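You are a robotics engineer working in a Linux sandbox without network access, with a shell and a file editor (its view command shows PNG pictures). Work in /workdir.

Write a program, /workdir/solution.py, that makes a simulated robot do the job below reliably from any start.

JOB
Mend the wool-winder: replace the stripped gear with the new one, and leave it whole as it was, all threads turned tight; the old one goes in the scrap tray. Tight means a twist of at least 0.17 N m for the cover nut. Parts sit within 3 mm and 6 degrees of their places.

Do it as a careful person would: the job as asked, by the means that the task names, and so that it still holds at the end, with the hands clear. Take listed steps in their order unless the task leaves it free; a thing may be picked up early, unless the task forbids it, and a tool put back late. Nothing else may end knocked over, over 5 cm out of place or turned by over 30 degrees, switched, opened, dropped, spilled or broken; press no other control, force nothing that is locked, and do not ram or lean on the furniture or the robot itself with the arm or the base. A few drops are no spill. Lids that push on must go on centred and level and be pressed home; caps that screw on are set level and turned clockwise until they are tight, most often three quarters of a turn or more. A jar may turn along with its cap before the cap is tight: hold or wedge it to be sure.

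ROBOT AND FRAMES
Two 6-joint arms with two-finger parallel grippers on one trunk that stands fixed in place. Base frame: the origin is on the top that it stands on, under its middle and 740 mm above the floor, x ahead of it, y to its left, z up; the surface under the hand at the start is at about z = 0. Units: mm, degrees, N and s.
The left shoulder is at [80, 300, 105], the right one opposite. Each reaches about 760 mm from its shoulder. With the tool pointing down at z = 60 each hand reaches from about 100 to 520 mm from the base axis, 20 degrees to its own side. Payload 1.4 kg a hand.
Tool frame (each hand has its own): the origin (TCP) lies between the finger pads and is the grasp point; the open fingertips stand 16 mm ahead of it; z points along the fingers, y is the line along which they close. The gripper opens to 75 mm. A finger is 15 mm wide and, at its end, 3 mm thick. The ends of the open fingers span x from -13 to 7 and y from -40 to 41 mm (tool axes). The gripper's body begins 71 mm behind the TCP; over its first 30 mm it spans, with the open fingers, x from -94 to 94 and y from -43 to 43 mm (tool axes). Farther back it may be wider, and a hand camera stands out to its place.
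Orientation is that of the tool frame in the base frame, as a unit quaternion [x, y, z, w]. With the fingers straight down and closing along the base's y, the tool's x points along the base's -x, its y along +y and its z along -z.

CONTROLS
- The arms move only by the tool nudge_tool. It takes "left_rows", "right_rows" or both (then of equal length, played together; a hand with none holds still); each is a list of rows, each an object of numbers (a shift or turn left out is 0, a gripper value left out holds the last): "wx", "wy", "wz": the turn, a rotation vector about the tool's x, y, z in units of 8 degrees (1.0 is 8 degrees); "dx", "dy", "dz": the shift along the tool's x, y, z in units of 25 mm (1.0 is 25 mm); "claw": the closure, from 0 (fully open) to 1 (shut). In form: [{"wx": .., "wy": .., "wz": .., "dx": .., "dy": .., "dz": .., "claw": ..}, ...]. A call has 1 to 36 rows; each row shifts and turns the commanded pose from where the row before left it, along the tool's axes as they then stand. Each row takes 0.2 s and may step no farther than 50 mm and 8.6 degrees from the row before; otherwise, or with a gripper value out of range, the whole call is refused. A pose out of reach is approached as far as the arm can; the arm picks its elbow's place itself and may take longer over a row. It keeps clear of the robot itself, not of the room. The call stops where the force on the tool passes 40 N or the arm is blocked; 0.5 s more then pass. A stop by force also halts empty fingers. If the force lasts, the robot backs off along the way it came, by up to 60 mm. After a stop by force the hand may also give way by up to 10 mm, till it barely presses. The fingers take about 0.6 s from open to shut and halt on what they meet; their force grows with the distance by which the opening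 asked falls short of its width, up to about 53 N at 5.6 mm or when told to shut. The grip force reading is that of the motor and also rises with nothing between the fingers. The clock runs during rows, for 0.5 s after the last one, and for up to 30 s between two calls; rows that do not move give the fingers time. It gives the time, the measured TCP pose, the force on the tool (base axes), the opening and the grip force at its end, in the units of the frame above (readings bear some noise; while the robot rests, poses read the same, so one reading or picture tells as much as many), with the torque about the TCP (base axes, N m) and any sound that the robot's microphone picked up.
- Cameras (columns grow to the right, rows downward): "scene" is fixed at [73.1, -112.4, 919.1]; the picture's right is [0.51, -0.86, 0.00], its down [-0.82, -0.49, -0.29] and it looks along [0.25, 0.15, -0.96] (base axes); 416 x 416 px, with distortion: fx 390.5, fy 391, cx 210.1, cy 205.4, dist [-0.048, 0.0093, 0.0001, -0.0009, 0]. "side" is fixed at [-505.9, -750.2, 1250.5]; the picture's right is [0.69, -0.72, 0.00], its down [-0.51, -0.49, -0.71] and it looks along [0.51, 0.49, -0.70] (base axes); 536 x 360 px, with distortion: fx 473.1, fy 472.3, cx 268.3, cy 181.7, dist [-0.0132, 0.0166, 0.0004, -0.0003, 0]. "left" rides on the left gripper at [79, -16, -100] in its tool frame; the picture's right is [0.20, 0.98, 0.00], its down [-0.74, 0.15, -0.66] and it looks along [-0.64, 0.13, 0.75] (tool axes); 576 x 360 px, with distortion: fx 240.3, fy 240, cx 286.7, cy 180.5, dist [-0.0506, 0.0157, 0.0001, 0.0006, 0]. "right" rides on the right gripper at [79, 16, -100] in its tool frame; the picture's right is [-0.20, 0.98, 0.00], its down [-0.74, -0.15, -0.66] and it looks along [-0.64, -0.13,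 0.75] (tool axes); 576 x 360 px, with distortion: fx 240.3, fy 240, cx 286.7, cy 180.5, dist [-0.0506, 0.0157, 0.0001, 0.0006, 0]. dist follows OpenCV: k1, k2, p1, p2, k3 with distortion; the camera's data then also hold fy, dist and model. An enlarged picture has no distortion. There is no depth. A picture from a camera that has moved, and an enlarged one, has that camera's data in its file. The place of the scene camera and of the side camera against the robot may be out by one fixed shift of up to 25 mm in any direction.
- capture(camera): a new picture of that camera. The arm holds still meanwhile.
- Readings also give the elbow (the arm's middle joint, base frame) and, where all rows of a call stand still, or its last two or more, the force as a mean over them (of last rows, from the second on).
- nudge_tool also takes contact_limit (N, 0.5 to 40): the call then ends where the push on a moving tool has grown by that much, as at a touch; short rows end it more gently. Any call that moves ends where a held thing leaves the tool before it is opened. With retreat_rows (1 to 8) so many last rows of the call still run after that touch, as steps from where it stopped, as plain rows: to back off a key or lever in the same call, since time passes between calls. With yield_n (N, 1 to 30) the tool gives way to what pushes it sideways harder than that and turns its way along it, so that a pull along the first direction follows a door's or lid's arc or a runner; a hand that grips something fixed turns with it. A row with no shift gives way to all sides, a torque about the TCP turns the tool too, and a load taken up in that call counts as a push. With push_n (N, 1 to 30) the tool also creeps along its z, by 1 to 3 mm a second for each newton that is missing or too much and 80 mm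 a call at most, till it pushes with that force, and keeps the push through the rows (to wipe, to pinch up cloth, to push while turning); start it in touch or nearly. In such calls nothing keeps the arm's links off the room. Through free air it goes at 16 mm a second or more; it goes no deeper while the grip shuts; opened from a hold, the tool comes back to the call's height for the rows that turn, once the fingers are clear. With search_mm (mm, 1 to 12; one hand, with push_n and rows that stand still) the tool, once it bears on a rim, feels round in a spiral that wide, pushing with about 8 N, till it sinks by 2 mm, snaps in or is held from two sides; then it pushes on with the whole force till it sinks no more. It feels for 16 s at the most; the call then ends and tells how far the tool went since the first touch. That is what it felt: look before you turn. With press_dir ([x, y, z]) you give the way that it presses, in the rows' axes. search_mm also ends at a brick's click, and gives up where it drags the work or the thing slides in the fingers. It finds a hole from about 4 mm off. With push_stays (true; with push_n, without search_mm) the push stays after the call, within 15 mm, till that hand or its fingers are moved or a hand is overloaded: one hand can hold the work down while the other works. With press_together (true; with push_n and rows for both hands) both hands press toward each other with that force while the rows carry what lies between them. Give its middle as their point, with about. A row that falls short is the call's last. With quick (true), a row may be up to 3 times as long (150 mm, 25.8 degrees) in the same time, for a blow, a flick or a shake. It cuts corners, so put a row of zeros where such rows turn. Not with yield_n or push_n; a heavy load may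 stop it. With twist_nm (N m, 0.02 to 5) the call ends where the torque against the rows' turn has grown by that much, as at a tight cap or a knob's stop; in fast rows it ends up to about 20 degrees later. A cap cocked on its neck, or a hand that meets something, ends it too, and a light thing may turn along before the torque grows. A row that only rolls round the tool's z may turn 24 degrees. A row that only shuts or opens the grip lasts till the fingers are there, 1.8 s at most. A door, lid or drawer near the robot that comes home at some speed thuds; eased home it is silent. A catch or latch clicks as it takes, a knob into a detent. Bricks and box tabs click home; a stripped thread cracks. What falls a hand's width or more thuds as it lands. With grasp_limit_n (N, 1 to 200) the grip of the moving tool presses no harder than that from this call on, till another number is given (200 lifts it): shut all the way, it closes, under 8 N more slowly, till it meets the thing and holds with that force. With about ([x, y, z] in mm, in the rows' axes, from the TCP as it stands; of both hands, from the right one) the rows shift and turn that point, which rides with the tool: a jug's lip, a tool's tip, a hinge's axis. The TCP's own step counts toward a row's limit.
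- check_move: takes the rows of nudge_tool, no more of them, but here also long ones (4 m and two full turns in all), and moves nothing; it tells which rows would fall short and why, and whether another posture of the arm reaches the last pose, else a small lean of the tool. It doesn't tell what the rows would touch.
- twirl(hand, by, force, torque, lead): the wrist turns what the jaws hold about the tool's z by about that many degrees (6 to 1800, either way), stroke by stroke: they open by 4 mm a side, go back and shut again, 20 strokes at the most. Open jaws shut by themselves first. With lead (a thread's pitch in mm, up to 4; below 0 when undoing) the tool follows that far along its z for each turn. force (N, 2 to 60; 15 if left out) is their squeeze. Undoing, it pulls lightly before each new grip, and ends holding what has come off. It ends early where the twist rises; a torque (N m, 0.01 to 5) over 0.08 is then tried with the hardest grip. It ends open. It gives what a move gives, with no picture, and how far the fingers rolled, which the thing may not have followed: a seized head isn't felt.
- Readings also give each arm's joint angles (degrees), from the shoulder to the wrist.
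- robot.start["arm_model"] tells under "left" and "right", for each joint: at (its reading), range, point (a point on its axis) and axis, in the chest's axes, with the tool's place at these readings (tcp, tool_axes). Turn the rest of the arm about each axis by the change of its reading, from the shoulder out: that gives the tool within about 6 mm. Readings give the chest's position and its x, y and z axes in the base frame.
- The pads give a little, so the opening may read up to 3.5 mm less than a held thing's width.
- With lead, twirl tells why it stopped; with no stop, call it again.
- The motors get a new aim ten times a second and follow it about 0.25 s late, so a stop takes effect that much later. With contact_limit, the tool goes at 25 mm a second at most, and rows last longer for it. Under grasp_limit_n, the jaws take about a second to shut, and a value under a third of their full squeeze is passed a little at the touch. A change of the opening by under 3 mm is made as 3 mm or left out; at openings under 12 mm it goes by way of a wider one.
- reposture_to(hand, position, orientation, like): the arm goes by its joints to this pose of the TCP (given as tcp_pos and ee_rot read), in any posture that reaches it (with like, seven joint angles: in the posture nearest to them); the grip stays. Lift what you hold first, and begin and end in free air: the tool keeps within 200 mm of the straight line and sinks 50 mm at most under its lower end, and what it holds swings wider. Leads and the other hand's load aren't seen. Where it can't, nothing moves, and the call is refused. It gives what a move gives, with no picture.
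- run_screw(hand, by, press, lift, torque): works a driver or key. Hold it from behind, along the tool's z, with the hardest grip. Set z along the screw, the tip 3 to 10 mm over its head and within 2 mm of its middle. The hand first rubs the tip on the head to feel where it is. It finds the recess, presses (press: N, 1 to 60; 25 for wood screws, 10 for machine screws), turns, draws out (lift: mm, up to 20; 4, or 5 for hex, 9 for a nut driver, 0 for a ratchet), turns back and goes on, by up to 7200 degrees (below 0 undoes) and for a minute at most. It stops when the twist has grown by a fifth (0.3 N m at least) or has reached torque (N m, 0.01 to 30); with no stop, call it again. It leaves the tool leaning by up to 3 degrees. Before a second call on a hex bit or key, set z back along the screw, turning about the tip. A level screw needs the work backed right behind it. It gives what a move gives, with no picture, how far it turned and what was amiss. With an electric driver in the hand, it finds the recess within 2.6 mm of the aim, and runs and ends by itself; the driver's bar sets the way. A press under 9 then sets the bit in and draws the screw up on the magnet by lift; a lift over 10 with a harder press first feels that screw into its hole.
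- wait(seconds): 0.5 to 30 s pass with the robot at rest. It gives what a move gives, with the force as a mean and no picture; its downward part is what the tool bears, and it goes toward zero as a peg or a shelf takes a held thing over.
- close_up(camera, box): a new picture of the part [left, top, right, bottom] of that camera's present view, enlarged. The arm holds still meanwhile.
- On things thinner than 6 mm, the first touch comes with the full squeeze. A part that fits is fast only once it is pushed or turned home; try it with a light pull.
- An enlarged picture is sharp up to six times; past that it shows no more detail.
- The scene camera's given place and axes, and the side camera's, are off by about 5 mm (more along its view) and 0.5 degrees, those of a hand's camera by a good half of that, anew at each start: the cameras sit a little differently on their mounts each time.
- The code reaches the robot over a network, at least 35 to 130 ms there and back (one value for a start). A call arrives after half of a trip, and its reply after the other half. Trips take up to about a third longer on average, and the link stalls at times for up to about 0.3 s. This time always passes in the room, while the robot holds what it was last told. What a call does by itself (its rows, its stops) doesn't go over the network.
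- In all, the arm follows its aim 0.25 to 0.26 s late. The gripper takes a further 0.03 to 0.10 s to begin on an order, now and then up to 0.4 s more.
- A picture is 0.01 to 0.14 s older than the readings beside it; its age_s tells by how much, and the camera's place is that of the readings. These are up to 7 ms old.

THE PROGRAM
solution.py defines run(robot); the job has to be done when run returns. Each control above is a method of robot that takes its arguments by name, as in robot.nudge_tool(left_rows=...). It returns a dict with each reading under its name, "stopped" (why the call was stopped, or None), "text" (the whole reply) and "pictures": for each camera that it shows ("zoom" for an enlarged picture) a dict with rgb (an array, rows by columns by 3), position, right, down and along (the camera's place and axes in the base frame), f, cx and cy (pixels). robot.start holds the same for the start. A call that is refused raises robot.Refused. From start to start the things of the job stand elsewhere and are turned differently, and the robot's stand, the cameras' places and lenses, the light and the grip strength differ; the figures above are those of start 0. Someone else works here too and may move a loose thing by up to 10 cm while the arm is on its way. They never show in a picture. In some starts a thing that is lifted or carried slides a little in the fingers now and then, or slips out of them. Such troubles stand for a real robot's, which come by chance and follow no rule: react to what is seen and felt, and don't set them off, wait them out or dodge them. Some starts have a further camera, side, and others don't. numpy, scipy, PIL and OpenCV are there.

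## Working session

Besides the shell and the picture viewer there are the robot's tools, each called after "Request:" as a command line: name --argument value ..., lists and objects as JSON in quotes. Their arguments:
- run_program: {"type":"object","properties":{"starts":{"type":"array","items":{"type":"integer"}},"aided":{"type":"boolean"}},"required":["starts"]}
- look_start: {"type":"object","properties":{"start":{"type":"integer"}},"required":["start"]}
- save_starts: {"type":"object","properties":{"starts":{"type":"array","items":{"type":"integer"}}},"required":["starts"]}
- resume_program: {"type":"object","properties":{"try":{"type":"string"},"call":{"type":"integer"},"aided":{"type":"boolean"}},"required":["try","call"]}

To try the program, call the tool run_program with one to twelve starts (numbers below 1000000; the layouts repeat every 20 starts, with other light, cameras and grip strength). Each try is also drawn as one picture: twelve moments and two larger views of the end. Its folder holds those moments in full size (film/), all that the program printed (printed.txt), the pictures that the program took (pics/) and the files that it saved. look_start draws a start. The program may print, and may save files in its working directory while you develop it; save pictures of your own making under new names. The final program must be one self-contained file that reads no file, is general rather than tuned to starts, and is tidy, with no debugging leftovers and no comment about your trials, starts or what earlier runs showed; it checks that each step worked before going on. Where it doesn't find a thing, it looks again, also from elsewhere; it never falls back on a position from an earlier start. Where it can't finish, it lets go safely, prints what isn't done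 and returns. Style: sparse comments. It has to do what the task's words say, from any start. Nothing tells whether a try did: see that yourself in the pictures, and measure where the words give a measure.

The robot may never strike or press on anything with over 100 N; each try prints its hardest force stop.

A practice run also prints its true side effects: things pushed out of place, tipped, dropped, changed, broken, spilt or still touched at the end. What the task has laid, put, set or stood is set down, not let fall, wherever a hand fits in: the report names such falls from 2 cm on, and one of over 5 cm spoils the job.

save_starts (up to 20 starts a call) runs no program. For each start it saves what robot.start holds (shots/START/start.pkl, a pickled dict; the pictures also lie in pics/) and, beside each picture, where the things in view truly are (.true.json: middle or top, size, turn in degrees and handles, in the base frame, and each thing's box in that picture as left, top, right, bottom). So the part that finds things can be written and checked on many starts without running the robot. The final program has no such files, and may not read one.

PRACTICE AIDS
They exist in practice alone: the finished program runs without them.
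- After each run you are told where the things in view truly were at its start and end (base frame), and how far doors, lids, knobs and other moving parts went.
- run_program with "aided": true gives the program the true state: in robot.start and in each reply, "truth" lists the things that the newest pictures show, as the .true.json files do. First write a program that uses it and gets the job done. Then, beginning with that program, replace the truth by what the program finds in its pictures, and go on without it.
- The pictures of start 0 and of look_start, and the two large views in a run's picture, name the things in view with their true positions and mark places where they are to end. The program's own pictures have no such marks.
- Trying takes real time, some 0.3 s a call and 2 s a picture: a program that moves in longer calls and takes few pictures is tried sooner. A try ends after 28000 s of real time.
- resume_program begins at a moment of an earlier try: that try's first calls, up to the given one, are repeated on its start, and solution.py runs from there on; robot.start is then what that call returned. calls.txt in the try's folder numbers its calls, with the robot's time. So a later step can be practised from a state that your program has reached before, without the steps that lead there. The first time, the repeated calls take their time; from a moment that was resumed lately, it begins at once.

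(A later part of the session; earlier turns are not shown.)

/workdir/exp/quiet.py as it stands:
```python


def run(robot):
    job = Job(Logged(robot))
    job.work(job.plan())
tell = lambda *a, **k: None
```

Request:
run_program --starts '[89,82,73,80,81,83,84,86,87,88,90,92]' --aided true

```text
start 89: the program ran to its end; ended at 1656 s after 1175 calls; force stops 0; side effects: none; picture: runs/037_start89/film.png
truly, at the start (base frame, mm): winder base middle [281.0, 212.0, 52.0], turned -89.0 degrees; gear cover middle [281.0, 227.0, 48.0], turned -89.0 degrees; drive gear middle [280.0, 264.0, 38.0], turned -89.0 degrees; new gear middle [264.0, -209.0, 15.0], turned -101.0 degrees; cover nut middle [279.0, 318.0, 53.0], turned -89.0 degrees; cover nut middle [282.0, 136.0, 53.0], turned -89.0 degrees; hand wheel middle [280.0, 264.0, 65.0], turned -89.0 degrees; winding cone middle [281.0, 189.0, 84.0], turned -78.0 degrees; scrap top [166.0, -118.0, 10.0], turned -113.0 degrees; winder leaflet middle [580.0, 130.0, 133.0], turned -90.0 degrees; project board middle [313.0, 38.0, 3.0], turned -92.0 degrees; scrap tray middle [166.0, -118.0, 17.0], turned -113.0 degrees
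truly, at the end (base frame, mm): winder base middle [281.0, 213.0, 52.0], turned -89.0 degrees; gear cover middle [281.0, 228.0, 48.0], turned -89.0 degrees; drive gear middle [280.0, 265.0, 38.0], turned -89.0 degrees; new gear middle [281.0, 220.0, 29.0], turned -157.0 degrees; cover nut middle [279.0, 319.0, 53.0], turned -153.0 degrees; cover nut middle [282.0, 137.0, 53.0], turned -172.0 degrees; hand wheel middle [280.0, 265.0, 65.0], turned -86.0 degrees; winding cone middle [281.0, 190.0, 84.0], turned -79.0 degrees; stripped gear middle [167.0, -118.0, 19.0], turned 75.0 degrees; scrap top [166.0, -118.0, 10.0], turned -113.0 degrees; scrap tray middle [166.0, -118.0, 17.0], turned -113.0 degrees
Setback: the new gear is not where it was
Setback: the cover nut has slipped out
Setback: the cover nut has slipped out

start 82: the program ran to its end; ended at 1568 s after 1092 calls; force stops 0; side effects: none; picture: runs/037_start82/film.png
truly, at the start (base frame, mm): winder base middle [298.0, 108.0, 52.0], turned -100.0 degrees; gear cover middle [301.0, 122.0, 48.0], turned -100.0 degrees; drive gear middle [307.0, 159.0, 38.0], turned -100.0 degrees; new gear middle [248.0, -284.0, 15.0], turned 46.0 degrees; cover nut middle [317.0, 212.0, 53.0], turned -100.0 degrees; cover nut middle [285.0, 33.0, 53.0], turned -100.0 degrees; hand wheel middle [307.0, 159.0, 65.0], turned -100.0 degrees; winding cone middle [294.0, 85.0, 84.0], turned -89.0 degrees; stripped gear middle [299.0, 115.0, 29.0], turned -93.0 degrees; scrap top [196.0, -122.0, 10.0], turned 112.0 degrees; winder leaflet middle [583.0, -78.0, 133.0], turned -89.0 degrees; scrap tray middle [196.0, -122.0, 17.0], turned 112.0 degrees; project board middle [317.0, -46.0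, 3.0], turned -91.0 degrees
truly, at the end (base frame, mm): winder base middle [297.0, 108.0, 52.0], turned -101.0 degrees; gear cover middle [299.0, 123.0, 48.0], turned -101.0 degrees; drive gear middle [307.0, 160.0, 38.0], turned -101.0 degrees; new gear middle [298.0, 115.0, 29.0], turned 102.0 degrees; cover nut middle [317.0, 212.0, 53.0], turned 116.0 degrees; cover nut middle [283.0, 34.0, 53.0], turned 175.0 degrees; hand wheel middle [307.0, 160.0, 65.0], turned -98.0 degrees; winding cone middle [292.0, 86.0, 84.0], turned -89.0 degrees; stripped gear middle [196.0, -122.0, 19.0], turned 120.0 degrees; scrap top [196.0, -122.0, 10.0], turned 112.0 degrees; scrap tray middle [196.0, -122.0, 17.0], turned 112.0 degrees
Setback: the cover is not where it was
Setback: the cover is not to be seen

start 73: the program ran to its end; ended at 1575 s after 1017 calls; force stops 0; side effects: none; picture: runs/037_start73/film.png
truly, at the start (base frame, mm): winder base middle [221.0, 203.0, 52.0], turned -92.0 degrees; gear cover middle [221.0, 218.0, 48.0], turned -92.0 degrees; drive gear middle [222.0, 255.0, 38.0], turned -92.0 degrees; new gear middle [198.0, 12.0, 15.0], turned 102.0 degrees; cover nut middle [224.0, 309.0, 53.0], turned -92.0 degrees; cover nut middle [218.0, 127.0, 53.0], turned -92.0 degrees; hand wheel middle [222.0, 255.0, 65.0], turned -92.0 degrees; winding cone middle [220.0, 180.0, 84.0], turned -81.0 degrees; scrap top [373.0, -257.0, 10.0], turned -86.0 degrees; scrap tray middle [373.0, -257.0, 17.0], turned -86.0 degrees; winder leaflet middle [580.0, 80.0, 133.0], turned -90.0 degrees; project board middle [291.0, 33.0, 3.0], turned -86.0 degrees
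truly, at the end (base frame, mm): winder base middle [218.0, 205.0, 52.0], turned -93.0 degrees; gear cover middle [219.0, 221.0, 48.0], turned -93.0 degrees; drive gear middle [221.0, 257.0, 38.0], turned -93.0 degrees; new gear middle [219.0, 212.0, 29.0], turned -116.0 degrees; cover nut middle [224.0, 311.0, 53.0], turned 123.0 degrees; cover nut middle [214.0, 129.0, 53.0], turned 110.0 degrees; hand wheel middle [221.0, 257.0, 65.0], turned -90.0 degrees; winding cone middle [217.0, 183.0, 84.0], turned -81.0 degrees; stripped gear middle [375.0, -259.0, 19.0], turned 151.0 degrees; scrap top [373.0, -257.0, 10.0], turned -86.0 degrees; scrap tray middle [373.0, -257.0, 17.0], turned -86.0 degrees
Setback: the cover nut is not where it was

start 80: the program ran to its end; ended at 1576 s after 1124 calls; force stops 0; side effects: none; picture: runs/037_start80/film.png
truly, at the start (base frame, mm): winder base middle [337.0, 159.0, 52.0], turned -67.0 degrees; gear cover middle [331.0, 173.0, 48.0], turned -67.0 degrees; drive gear middle [317.0, 207.0, 38.0], turned -67.0 degrees; new gear middle [222.0, -159.0, 15.0], turned -103.0 degrees; cover nut middle [296.0, 257.0, 53.0], turned -67.0 degrees; cover nut middle [367.0, 89.0, 53.0], turned -67.0 degrees; hand wheel middle [317.0, 207.0, 65.0], turned -67.0 degrees; winding cone middle [346.0, 138.0, 84.0], turned -56.0 degrees; stripped gear middle [334.0, 166.0, 29.0], turned -60.0 degrees; scrap top [373.0, -235.0, 10.0], turned -91.0 degrees; scrap tray middle [373.0, -235.0, 17.0], turned -91.0 degrees; project board middle [317.0, 61.0, 3.0], turned -91.0 degrees; winder leaflet middle [579.0, 29.0, 133.0], turned -91.0 degrees
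truly, at the end (base frame, mm): winder base middle [336.0, 160.0, 52.0], turned -67.0 degrees; gear cover middle [330.0, 174.0, 48.0], turned -67.0 degrees; drive gear middle [316.0, 208.0, 38.0], turned -68.0 degrees; new gear middle [333.0, 167.0, 29.0], turned -90.0 degrees; cover nut middle [295.0, 258.0, 53.0], turned 154.0 degrees; cover nut middle [365.0, 90.0, 53.0], turned 160.0 degrees; hand wheel middle [316.0, 208.0, 65.0], turned -64.0 degrees; winding cone middle [345.0, 139.0, 84.0], turned -57.0 degrees; stripped gear middle [373.0, -236.0, 19.0], turned -46.0 degrees; scrap top [373.0, -235.0, 10.0], turned -91.0 degrees; scrap tray middle [373.0, -235.0, 17.0], turned -91.0 degrees

start 81: the program ran to its end; ended at 1382 s after 920 calls; force stops 0; side effects: none; picture: runs/037_start81/film.png
truly, at the start (base frame, mm): winder base middle [296.0, 213.0, 52.0], turned -125.0 degrees; gear cover middle [304.0, 225.0, 48.0], turned -125.0 degrees; drive gear middle [326.0, 256.0, 38.0], turned -125.0 degrees; new gear middle [249.0, -6.0, 15.0], turned 44.0 degrees; spindle gear middle [282.0, 194.0, 38.0], turned -114.0 degrees; cover nut middle [357.0, 300.0, 53.0], turned -125.0 degrees; cover nut middle [252.0, 151.0, 53.0], turned -125.0 degrees; hand wheel middle [326.0, 256.0, 65.0], turned -125.0 degrees; winding cone middle [282.0, 194.0, 84.0], turned -114.0 degrees; stripped gear middle [300.0, 219.0, 29.0], turned -118.0 degrees; scrap top [363.0, -159.0, 10.0], turned -91.0 degrees; scrap tray middle [363.0, -159.0, 17.0], turned -91.0 degrees; project board middle [310.0, 137.0, 3.0], turned -91.0 degrees; winder leaflet middle [580.0, 126.0, 133.0], turned -90.0 degrees; project board middle [520.0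, 130.0, -207.0], turned -90.0 degrees
truly, at the end (base frame, mm): winder base middle [297.0, 215.0, 52.0], turned -126.0 degrees; gear cover middle [305.0, 228.0, 48.0], turned -126.0 degrees; drive gear middle [327.0, 258.0, 38.0], turned -125.0 degrees; new gear middle [301.0, 221.0, 29.0], turned 167.0 degrees; spindle gear middle [283.0, 197.0, 38.0], turned -114.0 degrees; cover nut middle [359.0, 301.0, 53.0], turned 93.0 degrees; cover nut middle [253.0, 154.0, 53.0], turned 65.0 degrees; hand wheel middle [327.0, 258.0, 65.0], turned -123.0 degrees; winding cone middle [283.0, 197.0, 84.0], turned -114.0 degrees; stripped gear middle [363.0, -158.0, 19.0], turned 134.0 degrees; scrap top [363.0, -159.0, 10.0], turned -91.0 degrees; project board middle [310.0, 138.0, 3.0], turned -91.0 degrees; scrap tray middle [363.0, -159.0, 17.0], turned -91.0 degrees

start 83: the program ran to its end; ended at 1645 s after 1085 calls; force stops 0; side effects: none; picture: runs/037_start83/film.png
truly, at the start (base frame, mm): winder base middle [302.0, 102.0, 52.0], turned -87.0 degrees; gear cover middle [302.0, 117.0, 48.0], turned -87.0 degrees; drive gear middle [300.0, 153.0, 38.0], turned -87.0 degrees; new gear middle [227.0, -291.0, 15.0], turned -127.0 degrees; cover nut middle [297.0, 207.0, 53.0], turned -87.0 degrees; cover nut middle [306.0, 26.0, 53.0], turned -87.0 degrees; hand wheel middle [300.0, 153.0, 65.0], turned -87.0 degrees; winding cone middle [303.0, 79.0, 84.0], turned -76.0 degrees; scrap top [237.0, -188.0, 10.0], turned 21.0 degrees; scrap tray middle [237.0, -188.0, 17.0], turned 21.0 degrees; winder leaflet middle [586.0, 65.0, 133.0], turned -90.0 degrees; project board middle [303.0, -25.0, 3.0], turned -92.0 degrees
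truly, at the end (base frame, mm): winder base middle [303.0, 103.0, 52.0], turned -87.0 degrees; gear cover middle [303.0, 117.0, 48.0], turned -87.0 degrees; drive gear middle [301.0, 155.0, 38.0], turned -87.0 degrees; new gear middle [303.0, 110.0, 29.0], turned -20.0 degrees; cover nut middle [298.0, 208.0, 53.0], turned 121.0 degrees; cover nut middle [306.0, 27.0, 53.0], turned 135.0 degrees; hand wheel middle [301.0, 155.0, 65.0], turned -84.0 degrees; winding cone middle [304.0, 80.0, 84.0], turned -76.0 degrees; stripped gear middle [237.0, -189.0, 19.0], turned 119.0 degrees; scrap top [237.0, -188.0, 10.0], turned 21.0 degrees; scrap tray middle [237.0, -188.0, 17.0], turned 21.0 degrees
Setback: the cover has slipped out
Setback: the cover nut is not where it was

start 84: the program ran to its end; ended at 1701 s after 1156 calls; force stops 0; side effects: none; picture: runs/037_start84/film.png
truly, at the start (base frame, mm): winder base middle [304.0, 77.0, 52.0], turned -68.0 degrees; gear cover middle [299.0, 90.0, 48.0], turned -68.0 degrees; drive gear middle [285.0, 125.0, 38.0], turned -68.0 degrees; new gear middle [259.0, -200.0, 15.0], turned 26.0 degrees; cover nut middle [265.0, 175.0, 53.0], turned -68.0 degrees; cover nut middle [333.0, 6.0, 53.0], turned -68.0 degrees; hand wheel middle [285.0, 125.0, 65.0], turned -68.0 degrees; winding cone middle [313.0, 55.0, 84.0], turned -57.0 degrees; stripped gear middle [302.0, 83.0, 29.0], turned -61.0 degrees; scrap top [162.0, -187.0, 10.0], turned 79.0 degrees; scrap tray middle [161.0, -187.0, 17.0], turned 79.0 degrees; project board middle [297.0, 61.0, 3.0], turned -88.0 degrees; winder leaflet middle [579.0, 48.0, 133.0], turned -91.0 degrees
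truly, at the end (base frame, mm): winder base middle [306.0, 78.0, 52.0], turned -68.0 degrees; gear cover middle [301.0, 91.0, 48.0], turned -68.0 degrees; drive gear middle [286.0, 126.0, 38.0], turned -68.0 degrees; new gear middle [303.0, 84.0, 29.0], turned 44.0 degrees; cover nut middle [266.0, 176.0, 53.0], turned -178.0 degrees; cover nut middle [334.0, 7.0, 53.0], turned -58.0 degrees; hand wheel middle [286.0, 126.0, 65.0], turned -65.0 degrees; winding cone middle [314.0, 57.0, 84.0], turned -58.0 degrees; stripped gear middle [163.0, -188.0, 19.0], turned -77.0 degrees; scrap top [162.0, -187.0, 10.0], turned 79.0 degrees; scrap tray middle [161.0, -187.0, 17.0], turned 79.0 degrees
Setback: the fingers have missed the cover nut
Setback: the hand does not get down to the cover nut

start 86: the program ran to its end; ended at 1581 s after 1085 calls; force stops 0; side effects: none; picture: runs/037_start86/film.png
truly, at the start (base frame, mm): winder base middle [309.0, 81.0, 52.0], turned -54.0 degrees; gear cover middle [301.0, 93.0, 48.0], turned -54.0 degrees; drive gear middle [279.0, 123.0, 38.0], turned -54.0 degrees; new gear middle [242.0, -216.0, 15.0], turned 160.0 degrees; cover nut middle [247.0, 167.0, 53.0], turned -54.0 degrees; cover nut middle [354.0, 20.0, 53.0], turned -54.0 degrees; hand wheel middle [279.0, 123.0, 65.0], turned -54.0 degrees; winding cone middle [323.0, 63.0, 84.0], turned -43.0 degrees; scrap top [377.0, -281.0, 10.0], turned -90.0 degrees; scrap tray middle [377.0, -281.0, 17.0], turned -90.0 degrees; winder leaflet middle [579.0, 66.0, 133.0], turned -90.0 degrees; project board middle [319.0, 14.0, 3.0], turned -90.0 degrees
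truly, at the end (base frame, mm): winder base middle [310.0, 82.0, 52.0], turned -55.0 degrees; gear cover middle [300.0, 95.0, 48.0], turned -55.0 degrees; drive gear middle [280.0, 125.0, 38.0], turned -55.0 degrees; new gear middle [306.0, 88.0, 29.0], turned -168.0 degrees; cover nut middle [249.0, 169.0, 53.0], turned -155.0 degrees; cover nut middle [353.0, 20.0, 53.0], turned -177.0 degrees; hand wheel middle [280.0, 125.0, 65.0], turned -52.0 degrees; winding cone middle [323.0, 63.0, 84.0], turned -40.0 degrees; stripped gear middle [381.0, -284.0, 19.0], turned -105.0 degrees; scrap top [377.0, -281.0, 10.0], turned -90.0 degrees; scrap tray middle [377.0, -281.0, 17.0], turned -90.0 degrees
Setback: the hand wheel has slipped out

start 87: the program ran to its end; ended at 1528 s after 1073 calls; force stops 0; side effects: none; picture: runs/037_start87/film.png
truly, at the start (base frame, mm): winder base middle [228.0, 22.0, 52.0], turned -87.0 degrees; gear cover middle [228.0, 37.0, 48.0], turned -87.0 degrees; drive gear middle [226.0, 74.0, 38.0], turned -87.0 degrees; new gear middle [176.0, -272.0, 15.0], turned -119.0 degrees; cover nut middle [224.0, 128.0, 53.0], turned -87.0 degrees; cover nut middle [232.0, -54.0, 53.0], turned -87.0 degrees; hand wheel middle [226.0, 74.0, 65.0], turned -87.0 degrees; winding cone middle [229.0, -1.0, 84.0], turned -76.0 degrees; scrap top [204.0, -367.0, 10.0], turned 92.0 degrees; winder leaflet middle [579.0, -178.0, 133.0], turned -89.0 degrees; scrap tray middle [204.0, -367.0, 17.0], turned 92.0 degrees; project board middle [300.0, -122.0, 3.0], turned -86.0 degrees
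truly, at the end (base frame, mm): winder base middle [226.0, 21.0, 52.0], turned -88.0 degrees; gear cover middle [225.0, 35.0, 48.0], turned -88.0 degrees; drive gear middle [224.0, 73.0, 38.0], turned -86.0 degrees; new gear middle [226.0, 28.0, 29.0], turned -83.0 degrees; cover nut middle [222.0, 127.0, 53.0], turned 123.0 degrees; cover nut middle [229.0, -55.0, 53.0], turned 152.0 degrees; hand wheel middle [224.0, 73.0, 65.0], turned -89.0 degrees; winding cone middle [227.0, -2.0, 84.0], turned -76.0 degrees; stripped gear middle [202.0, -368.0, 19.0], turned -122.0 degrees; scrap top [204.0, -367.0, 10.0], turned 92.0 degrees; scrap tray middle [204.0, -367.0, 17.0], turned 92.0 degrees; project board middle [300.0, -122.0, 3.0], turned -86.0 degrees

start 88: the program ran to its end; ended at 1543 s after 1079 calls; force stops 0; side effects: none; picture: runs/037_start88/film.png
truly, at the start (base frame, mm): winder base middle [314.0, 106.0, 52.0], turned -75.0 degrees; gear cover middle [310.0, 120.0, 48.0], turned -75.0 degrees; drive gear middle [300.0, 156.0, 38.0], turned -75.0 degrees; new gear middle [203.0, -116.0, 15.0], turned 76.0 degrees; spindle gear middle [320.0, 83.0, 38.0], turned -63.0 degrees; cover nut middle [286.0, 208.0, 53.0], turned -75.0 degrees; cover nut middle [334.0, 32.0, 53.0], turned -75.0 degrees; hand wheel middle [300.0, 156.0, 65.0], turned -75.0 degrees; winding cone middle [320.0, 83.0, 84.0], turned -63.0 degrees; stripped gear middle [312.0, 112.0, 29.0], turned -67.0 degrees; scrap top [371.0, -249.0, 10.0], turned -89.0 degrees; scrap tray middle [371.0, -249.0, 17.0], turned -89.0 degrees; project board middle [308.0, 46.0, 3.0], turned -89.0 degrees; winder leaflet middle [581.0, 39.0, 133.0], turned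 -91.0 degrees
truly, at the end (base frame, mm): winder base middle [316.0, 107.0, 52.0], turned -75.0 degrees; gear cover middle [312.0, 121.0, 48.0], turned -75.0 degrees; drive gear middle [303.0, 158.0, 38.0], turned -75.0 degrees; new gear middle [314.0, 114.0, 29.0], turned 142.0 degrees; spindle gear middle [322.0, 85.0, 38.0], turned -64.0 degrees; cover nut middle [289.0, 210.0, 53.0], turned 128.0 degrees; cover nut middle [335.0, 34.0, 53.0], turned -38.0 degrees; hand wheel middle [303.0, 158.0, 65.0], turned -72.0 degrees; winding cone middle [322.0, 85.0, 84.0], turned -63.0 degrees; stripped gear middle [372.0, -250.0, 19.0], turned -89.0 degrees; scrap top [371.0, -249.0, 10.0], turned -89.0 degrees; scrap tray middle [371.0, -249.0, 17.0], turned -89.0 degrees

start 90: the program ran to its end; ended at 1566 s after 1085 calls; force stops 0; side effects: none; picture: runs/037_start90/film.png
truly, at the start (base frame, mm): winder base middle [305.0, 126.0, 52.0], turned -58.0 degrees; gear cover middle [297.0, 138.0, 48.0], turned -58.0 degrees; drive gear middle [277.0, 170.0, 38.0], turned -58.0 degrees; new gear middle [233.0, -146.0, 15.0], turned -19.0 degrees; cover nut middle [249.0, 216.0, 53.0], turned -58.0 degrees; cover nut middle [344.0, 61.0, 53.0], turned -58.0 degrees; hand wheel middle [277.0, 170.0, 65.0], turned -58.0 degrees; winding cone middle [317.0, 106.0, 84.0], turned -47.0 degrees; stripped gear middle [301.0, 132.0, 29.0], turned -51.0 degrees; scrap top [354.0, -224.0, 10.0], turned -92.0 degrees; scrap tray middle [354.0, -224.0, 17.0], turned -92.0 degrees; project board middle [303.0, 72.0, 3.0], turned -92.0 degrees; winder leaflet middle [580.0, -51.0, 133.0], turned -90.0 degrees
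truly, at the end (base frame, mm): winder base middle [301.0, 125.0, 52.0], turned -59.0 degrees; gear cover middle [293.0, 138.0, 48.0], turned -59.0 degrees; drive gear middle [274.0, 170.0, 38.0], turned -59.0 degrees; new gear middle [298.0, 132.0, 29.0], turned -36.0 degrees; cover nut middle [247.0, 216.0, 53.0], turned 151.0 degrees; cover nut middle [340.0, 60.0, 53.0], turned -169.0 degrees; hand wheel middle [274.0, 170.0, 65.0], turned -60.0 degrees; winding cone middle [313.0, 106.0, 84.0], turned -45.0 degrees; stripped gear middle [355.0, -225.0, 19.0], turned -89.0 degrees; scrap top [354.0, -224.0, 10.0], turned -92.0 degrees; scrap tray middle [354.0, -224.0, 17.0], turned -92.0 degrees

start 92: the program ran to its end; ended at 1445 s after 994 calls; force stops 0; side effects: none; picture: runs/037_start92/film.png
truly, at the start (base frame, mm): winder base middle [334.0, 187.0, 52.0], turned -90.0 degrees; gear cover middle [334.0, 202.0, 48.0], turned -90.0 degrees; drive gear middle [334.0, 239.0, 38.0], turned -90.0 degrees; new gear middle [186.0, -96.0, 15.0], turned -55.0 degrees; spindle gear middle [334.0, 164.0, 38.0], turned -78.0 degrees; cover nut middle [333.0, 293.0, 53.0], turned -90.0 degrees; cover nut middle [335.0, 111.0, 53.0], turned -90.0 degrees; hand wheel middle [334.0, 239.0, 65.0], turned -90.0 degrees; winding cone middle [334.0, 164.0, 84.0], turned -78.0 degrees; stripped gear middle [334.0, 194.0, 29.0], turned -82.0 degrees; scrap top [352.0, -218.0, 10.0], turned -89.0 degrees; scrap tray middle [352.0, -218.0, 17.0], turned -89.0 degrees; winder leaflet middle [572.0, 159.0, 133.0], turned -86.0 degrees; project board middle [285.0, 75.0, 3.0], turned -89.0 degrees
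truly, at the end (base frame, mm): winder base middle [336.0, 189.0, 52.0], turned -89.0 degrees; gear cover middle [336.0, 203.0, 48.0], turned -89.0 degrees; drive gear middle [336.0, 241.0, 38.0], turned -90.0 degrees; new gear middle [336.0, 196.0, 29.0], turned 98.0 degrees; spindle gear middle [337.0, 166.0, 38.0], turned -77.0 degrees; cover nut middle [335.0, 295.0, 53.0], turned 102.0 degrees; cover nut middle [337.0, 113.0, 53.0], turned 176.0 degrees; hand wheel middle [336.0, 241.0, 65.0], turned -87.0 degrees; winding cone middle [337.0, 166.0, 84.0], turned -78.0 degrees; stripped gear middle [356.0, -220.0, 19.0], turned 75.0 degrees; scrap top [352.0, -218.0, 10.0], turned -89.0 degrees; scrap tray middle [352.0, -218.0, 17.0], turned -89.0 degrees; project board middle [286.0, 76.0, 3.0], turned -89.0 degrees
```

```bash
cd /workdir; grep -n -B12 -A42 "SETBACK the fingers have missed" runs/037_start84/dev.txt | cut -c1-190
```

```text
137-   winder left 0.69 583 [-0.49  0.38 -0.15 -0.05 -0.27  0.1 ] play [-0.08 -0.46  0.09] (314.9 83.7 0.0 yaw -66.6 tilt 0.0)
138-   span -165 -89
139-   turned 75 of 76 rise 5.24 [-0.11 -0.15 -0.18] [-0.5  0.9 -0.8] [-0.02  0.1  -0.08] 23.8
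140-   turned 75 of 76 rise 5.45 [-0.19  0.34 -0.78] [-3.   4.7 -2.2] [-0.1  -0.3  -0.05] 23.8
141-   turned 75 of 76 rise 5.65 [-0.11  0.24  0.43] [-2.6  2.5 -2.5] [ 0.09 -0.08 -0.01] 23.8
142-   turned 76 of 76 rise 5.86 [-0.01  0.84  0.66] [-3.7  3.6 -3.1] [-0.08 -0.15 -0.05] 23.8
143-   turned 76 of 76 rise 6.08 [0.   0.65 0.65] [ 0.3 -1.9  0.7] [-0.01  0.   -0.03] 23.8
144-   turned 75 of 76 rise 6.29 [-1.12  0.28  1.4 ] [-0.5  0.6 -0.7] [ 0.    0.01 -0.07] 24.1
145-   winder left 0.69 573 [-0.22  0.25 -0.23 -0.27 -0.14  0.16] play [-0.09 -0.23  0.1 ] (314.8 83.8 0.0 yaw -66.6 tilt 0.0)
146-   span -165 -89
147-   turned 76 of 76 rise 6.50 [0.44 0.7  1.58] [-2.2  1.8 -1.8] [-0.02 -0.01  0.05] 23.8
148-   width 0.0
149:SETBACK the fingers have missed the cover nut 
150-== checkpoint 417 setback t=712
151-   winder left 0.63 1396 [0.31 0.51 0.78 0.02 0.04 0.13] play [-0.33  0.08 -0.4 ] (314.9 83.7 0.0 yaw -66.6 tilt 0.0)
152-   winder tries ['0.47', '0.47', '0.47'] 1123
153-   winder left 0.47 1123 [ 0.19 -1.28 -0.3  -0.12  0.3   0.03] play [0.68 0.53 0.19] (315.1 83.5 0.0 yaw -66.6 tilt 0.0)
154-   wide 0.02 0.15
155-   sight 430 cover nut 0.15 190 [ -1.33   9.42   2.47  -4.43  -2.71 -10.42] (337.0 9.0 48.9 yaw 101.2 tilt 5.2)
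156-   winder left 0.61 1750 [-0.48  0.08 -0.24 -0.12  0.1   0.15] play [ 0.09 -0.28  0.1 ] (315.1 83.5 0.0 yaw -66.6 tilt 0.0)
157-   wide 0.11 0.15
158-   sight 436 cover nut 0.11 184 [-2.49  0.09 -1.88  0.18  0.5  -0.62] (346.1 11.4 44.5 yaw 111.1 tilt 0.5)
159-   candidates [('1.43', array([334.28, -99.56,  19.  ])), ('1.15', array([ 344.23, -100.77,   11.  ])), ('0.70', array([338.64,  67.13,  19.  ])), ('0.68', array([334.69,  63.34,  19.  ]
160-== checkpoint 446 sheets cover nut [334.28 -99.56  19.  ] t=758
161-   shapes [('1.60', '(339.6 -94.7 5.8 yaw 111.7 tilt 0.0)', '0'), ('1.74', '(339.0 -85.8 15.7 yaw 115.2 tilt 85.4)', '85'), ('1.73', '(339.9 -104.0 17.4 yaw 84.3 tilt 88.4)', '92'), ('1.
162-   edges [('2.22', '1.74', '85', 184), ('2.19', '1.74', '85', 175), ('2.18', '1.74', '85', 171), ('2.16', '1.74', '93', 177), ('2.15', '1.74', '93', 174), ('2.12', '1.74', '93', 166), ('
163-   sight 447 cover nut 0.83 90 [ 2.16 -0.62 -1.19 -5.17 -3.06  2.79] (338.7 -84.5 17.8 yaw 65.4 tilt 89.8)
164-   fetch right pitch 60 (338.0 -100.5 26.4 yaw 91.2 tilt 30.5) 24
165-   sight 450 cover nut 0.72 172 [-2.37 -0.78 -1.27  2.9   8.82 11.47] (340.4 -83.2 16.0 yaw 124.3 tilt 81.2)
166-      [452] stopped in row 7 (right hand): the force on the tool changed by as much as was asked; the commanded pose now l heard=None
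167-      [453] stopped in row 3 (right hand): the force on the tool changed by as much as was asked; the commanded pose now l heard=None
168-      [454] stopped in row 3 (right hand): the force on the tool changed by as much as was asked; the commanded pose now l heard=None
169-SETBACK the hand does not get down to the cover nut 
170-== checkpoint 454 setback t=774
171-   winder left 0.79 1424 [ 0.27  0.62  0.76  0.   -0.01  0.02] play [-0.44  0.01 -0.41] (315.1 83.4 0.0 yaw -66.6 tilt 0.0)
172-   candidates [('1.43', array([334.28, -99.56,  19.  ])), ('1.15', array([ 344.23, -100.77,   11.  ])), ('0.70', array([338.64,  67.13,  19.  ])), ('0.68', array([334.69,  63.34,  19.  ]
173-== checkpoint 474 sheets cover nut [334.28 -99.56  19.  ] t=813
174-   shapes [('1.61', '(339.8 -94.6 6.4 yaw 124.3 tilt 0.0)', '0'), ('1.76', '(339.1 -85.7 16.4 yaw 128.3 tilt 87.2)', '87'), ('1.74', '(339.4 -103.5 16.6 yaw 69.1 tilt 86.7)', '93'), ('1.
175-   edges [('2.15', '1.74', '93', 177), ('2.14', '1.76', '87', 180), ('2.13', '1.76', '87', 171), ('2.13', '1.74', '93', 166), ('2.12', '1.76', '87', 171), ('2.11', '1.74', '93', 167), ('
176-   wide 0.16 0.29
177-   sight 475 cover nut 0.29 90 [ 2.27  2.03 -8.42 -1.95 -1.85 11.97] (340.1 -92.7 12.9 yaw -108.5 tilt 85.9)
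178-   fetch right pitch 45 (339.4 -118.5 24.5 yaw 88.2 tilt 41.7) 24
179-   wide 0.61 0.65
180-   sight 478 cover nut 0.61 170 [ -0.46  -0.47 -13.05  -0.08   0.58   9.75] (339.5 -87.8 16.3 yaw -113.3 tilt 87.2)
181-   sight 480 cover nut 0.73 172 [ -0.84  -0.7   -3.15   3.76  -3.77 -13.85] (339.2 -84.6 17.2 yaw -128.5 tilt 82.1)
182-   at grasp [ 0.23  0.01  1.27  0.3  -0.13  0.18] [ 0.9  0.9 -0.5]
183-   sight 486 cover nut 0.80 114 [0.1  0.51 0.29 1.49 1.36 1.12] (340.4 -84.8 36.2 yaw -129.4 tilt 82.3)
184-   ends 0.981715583547811 19.156282 17.631706
185-   righting 9.471338676012572 -95 (294.4 -129.9 25.8 yaw -58.1 tilt 36.0) part tilt 9
186-   sight 490 cover nut 0.87 115 [-0.55 -1.04  1.53 -2.04  1.98  1.44] (294.0 -127.0 28.3 yaw 94.5 tilt 12.2)
187-      [492] stopped in row 14 (right hand): the force on the tool changed by as much as was asked; the commanded pose now  heard=None
188-   lower [-2.08 -0.27  1.19] [ 0.38  0.22 -0.08] [ 0.  -1.3 -1.6] True
189-      [493] stopped in row 4 (right hand): the force on the tool changed by as much as was asked; the commanded pose now l heard=None
190-   lower [-1.74  0.42  1.91] [ 0.43  0.31 -0.06] [-0.1 -0.6 -0.8] True
191-   sight 496 cover nut 0.81 172 [-0.82  0.84 -5.94  1.05 -1.64  1.38] (289.7 -128.5 3.8 yaw 94.2 tilt 7.1)
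```

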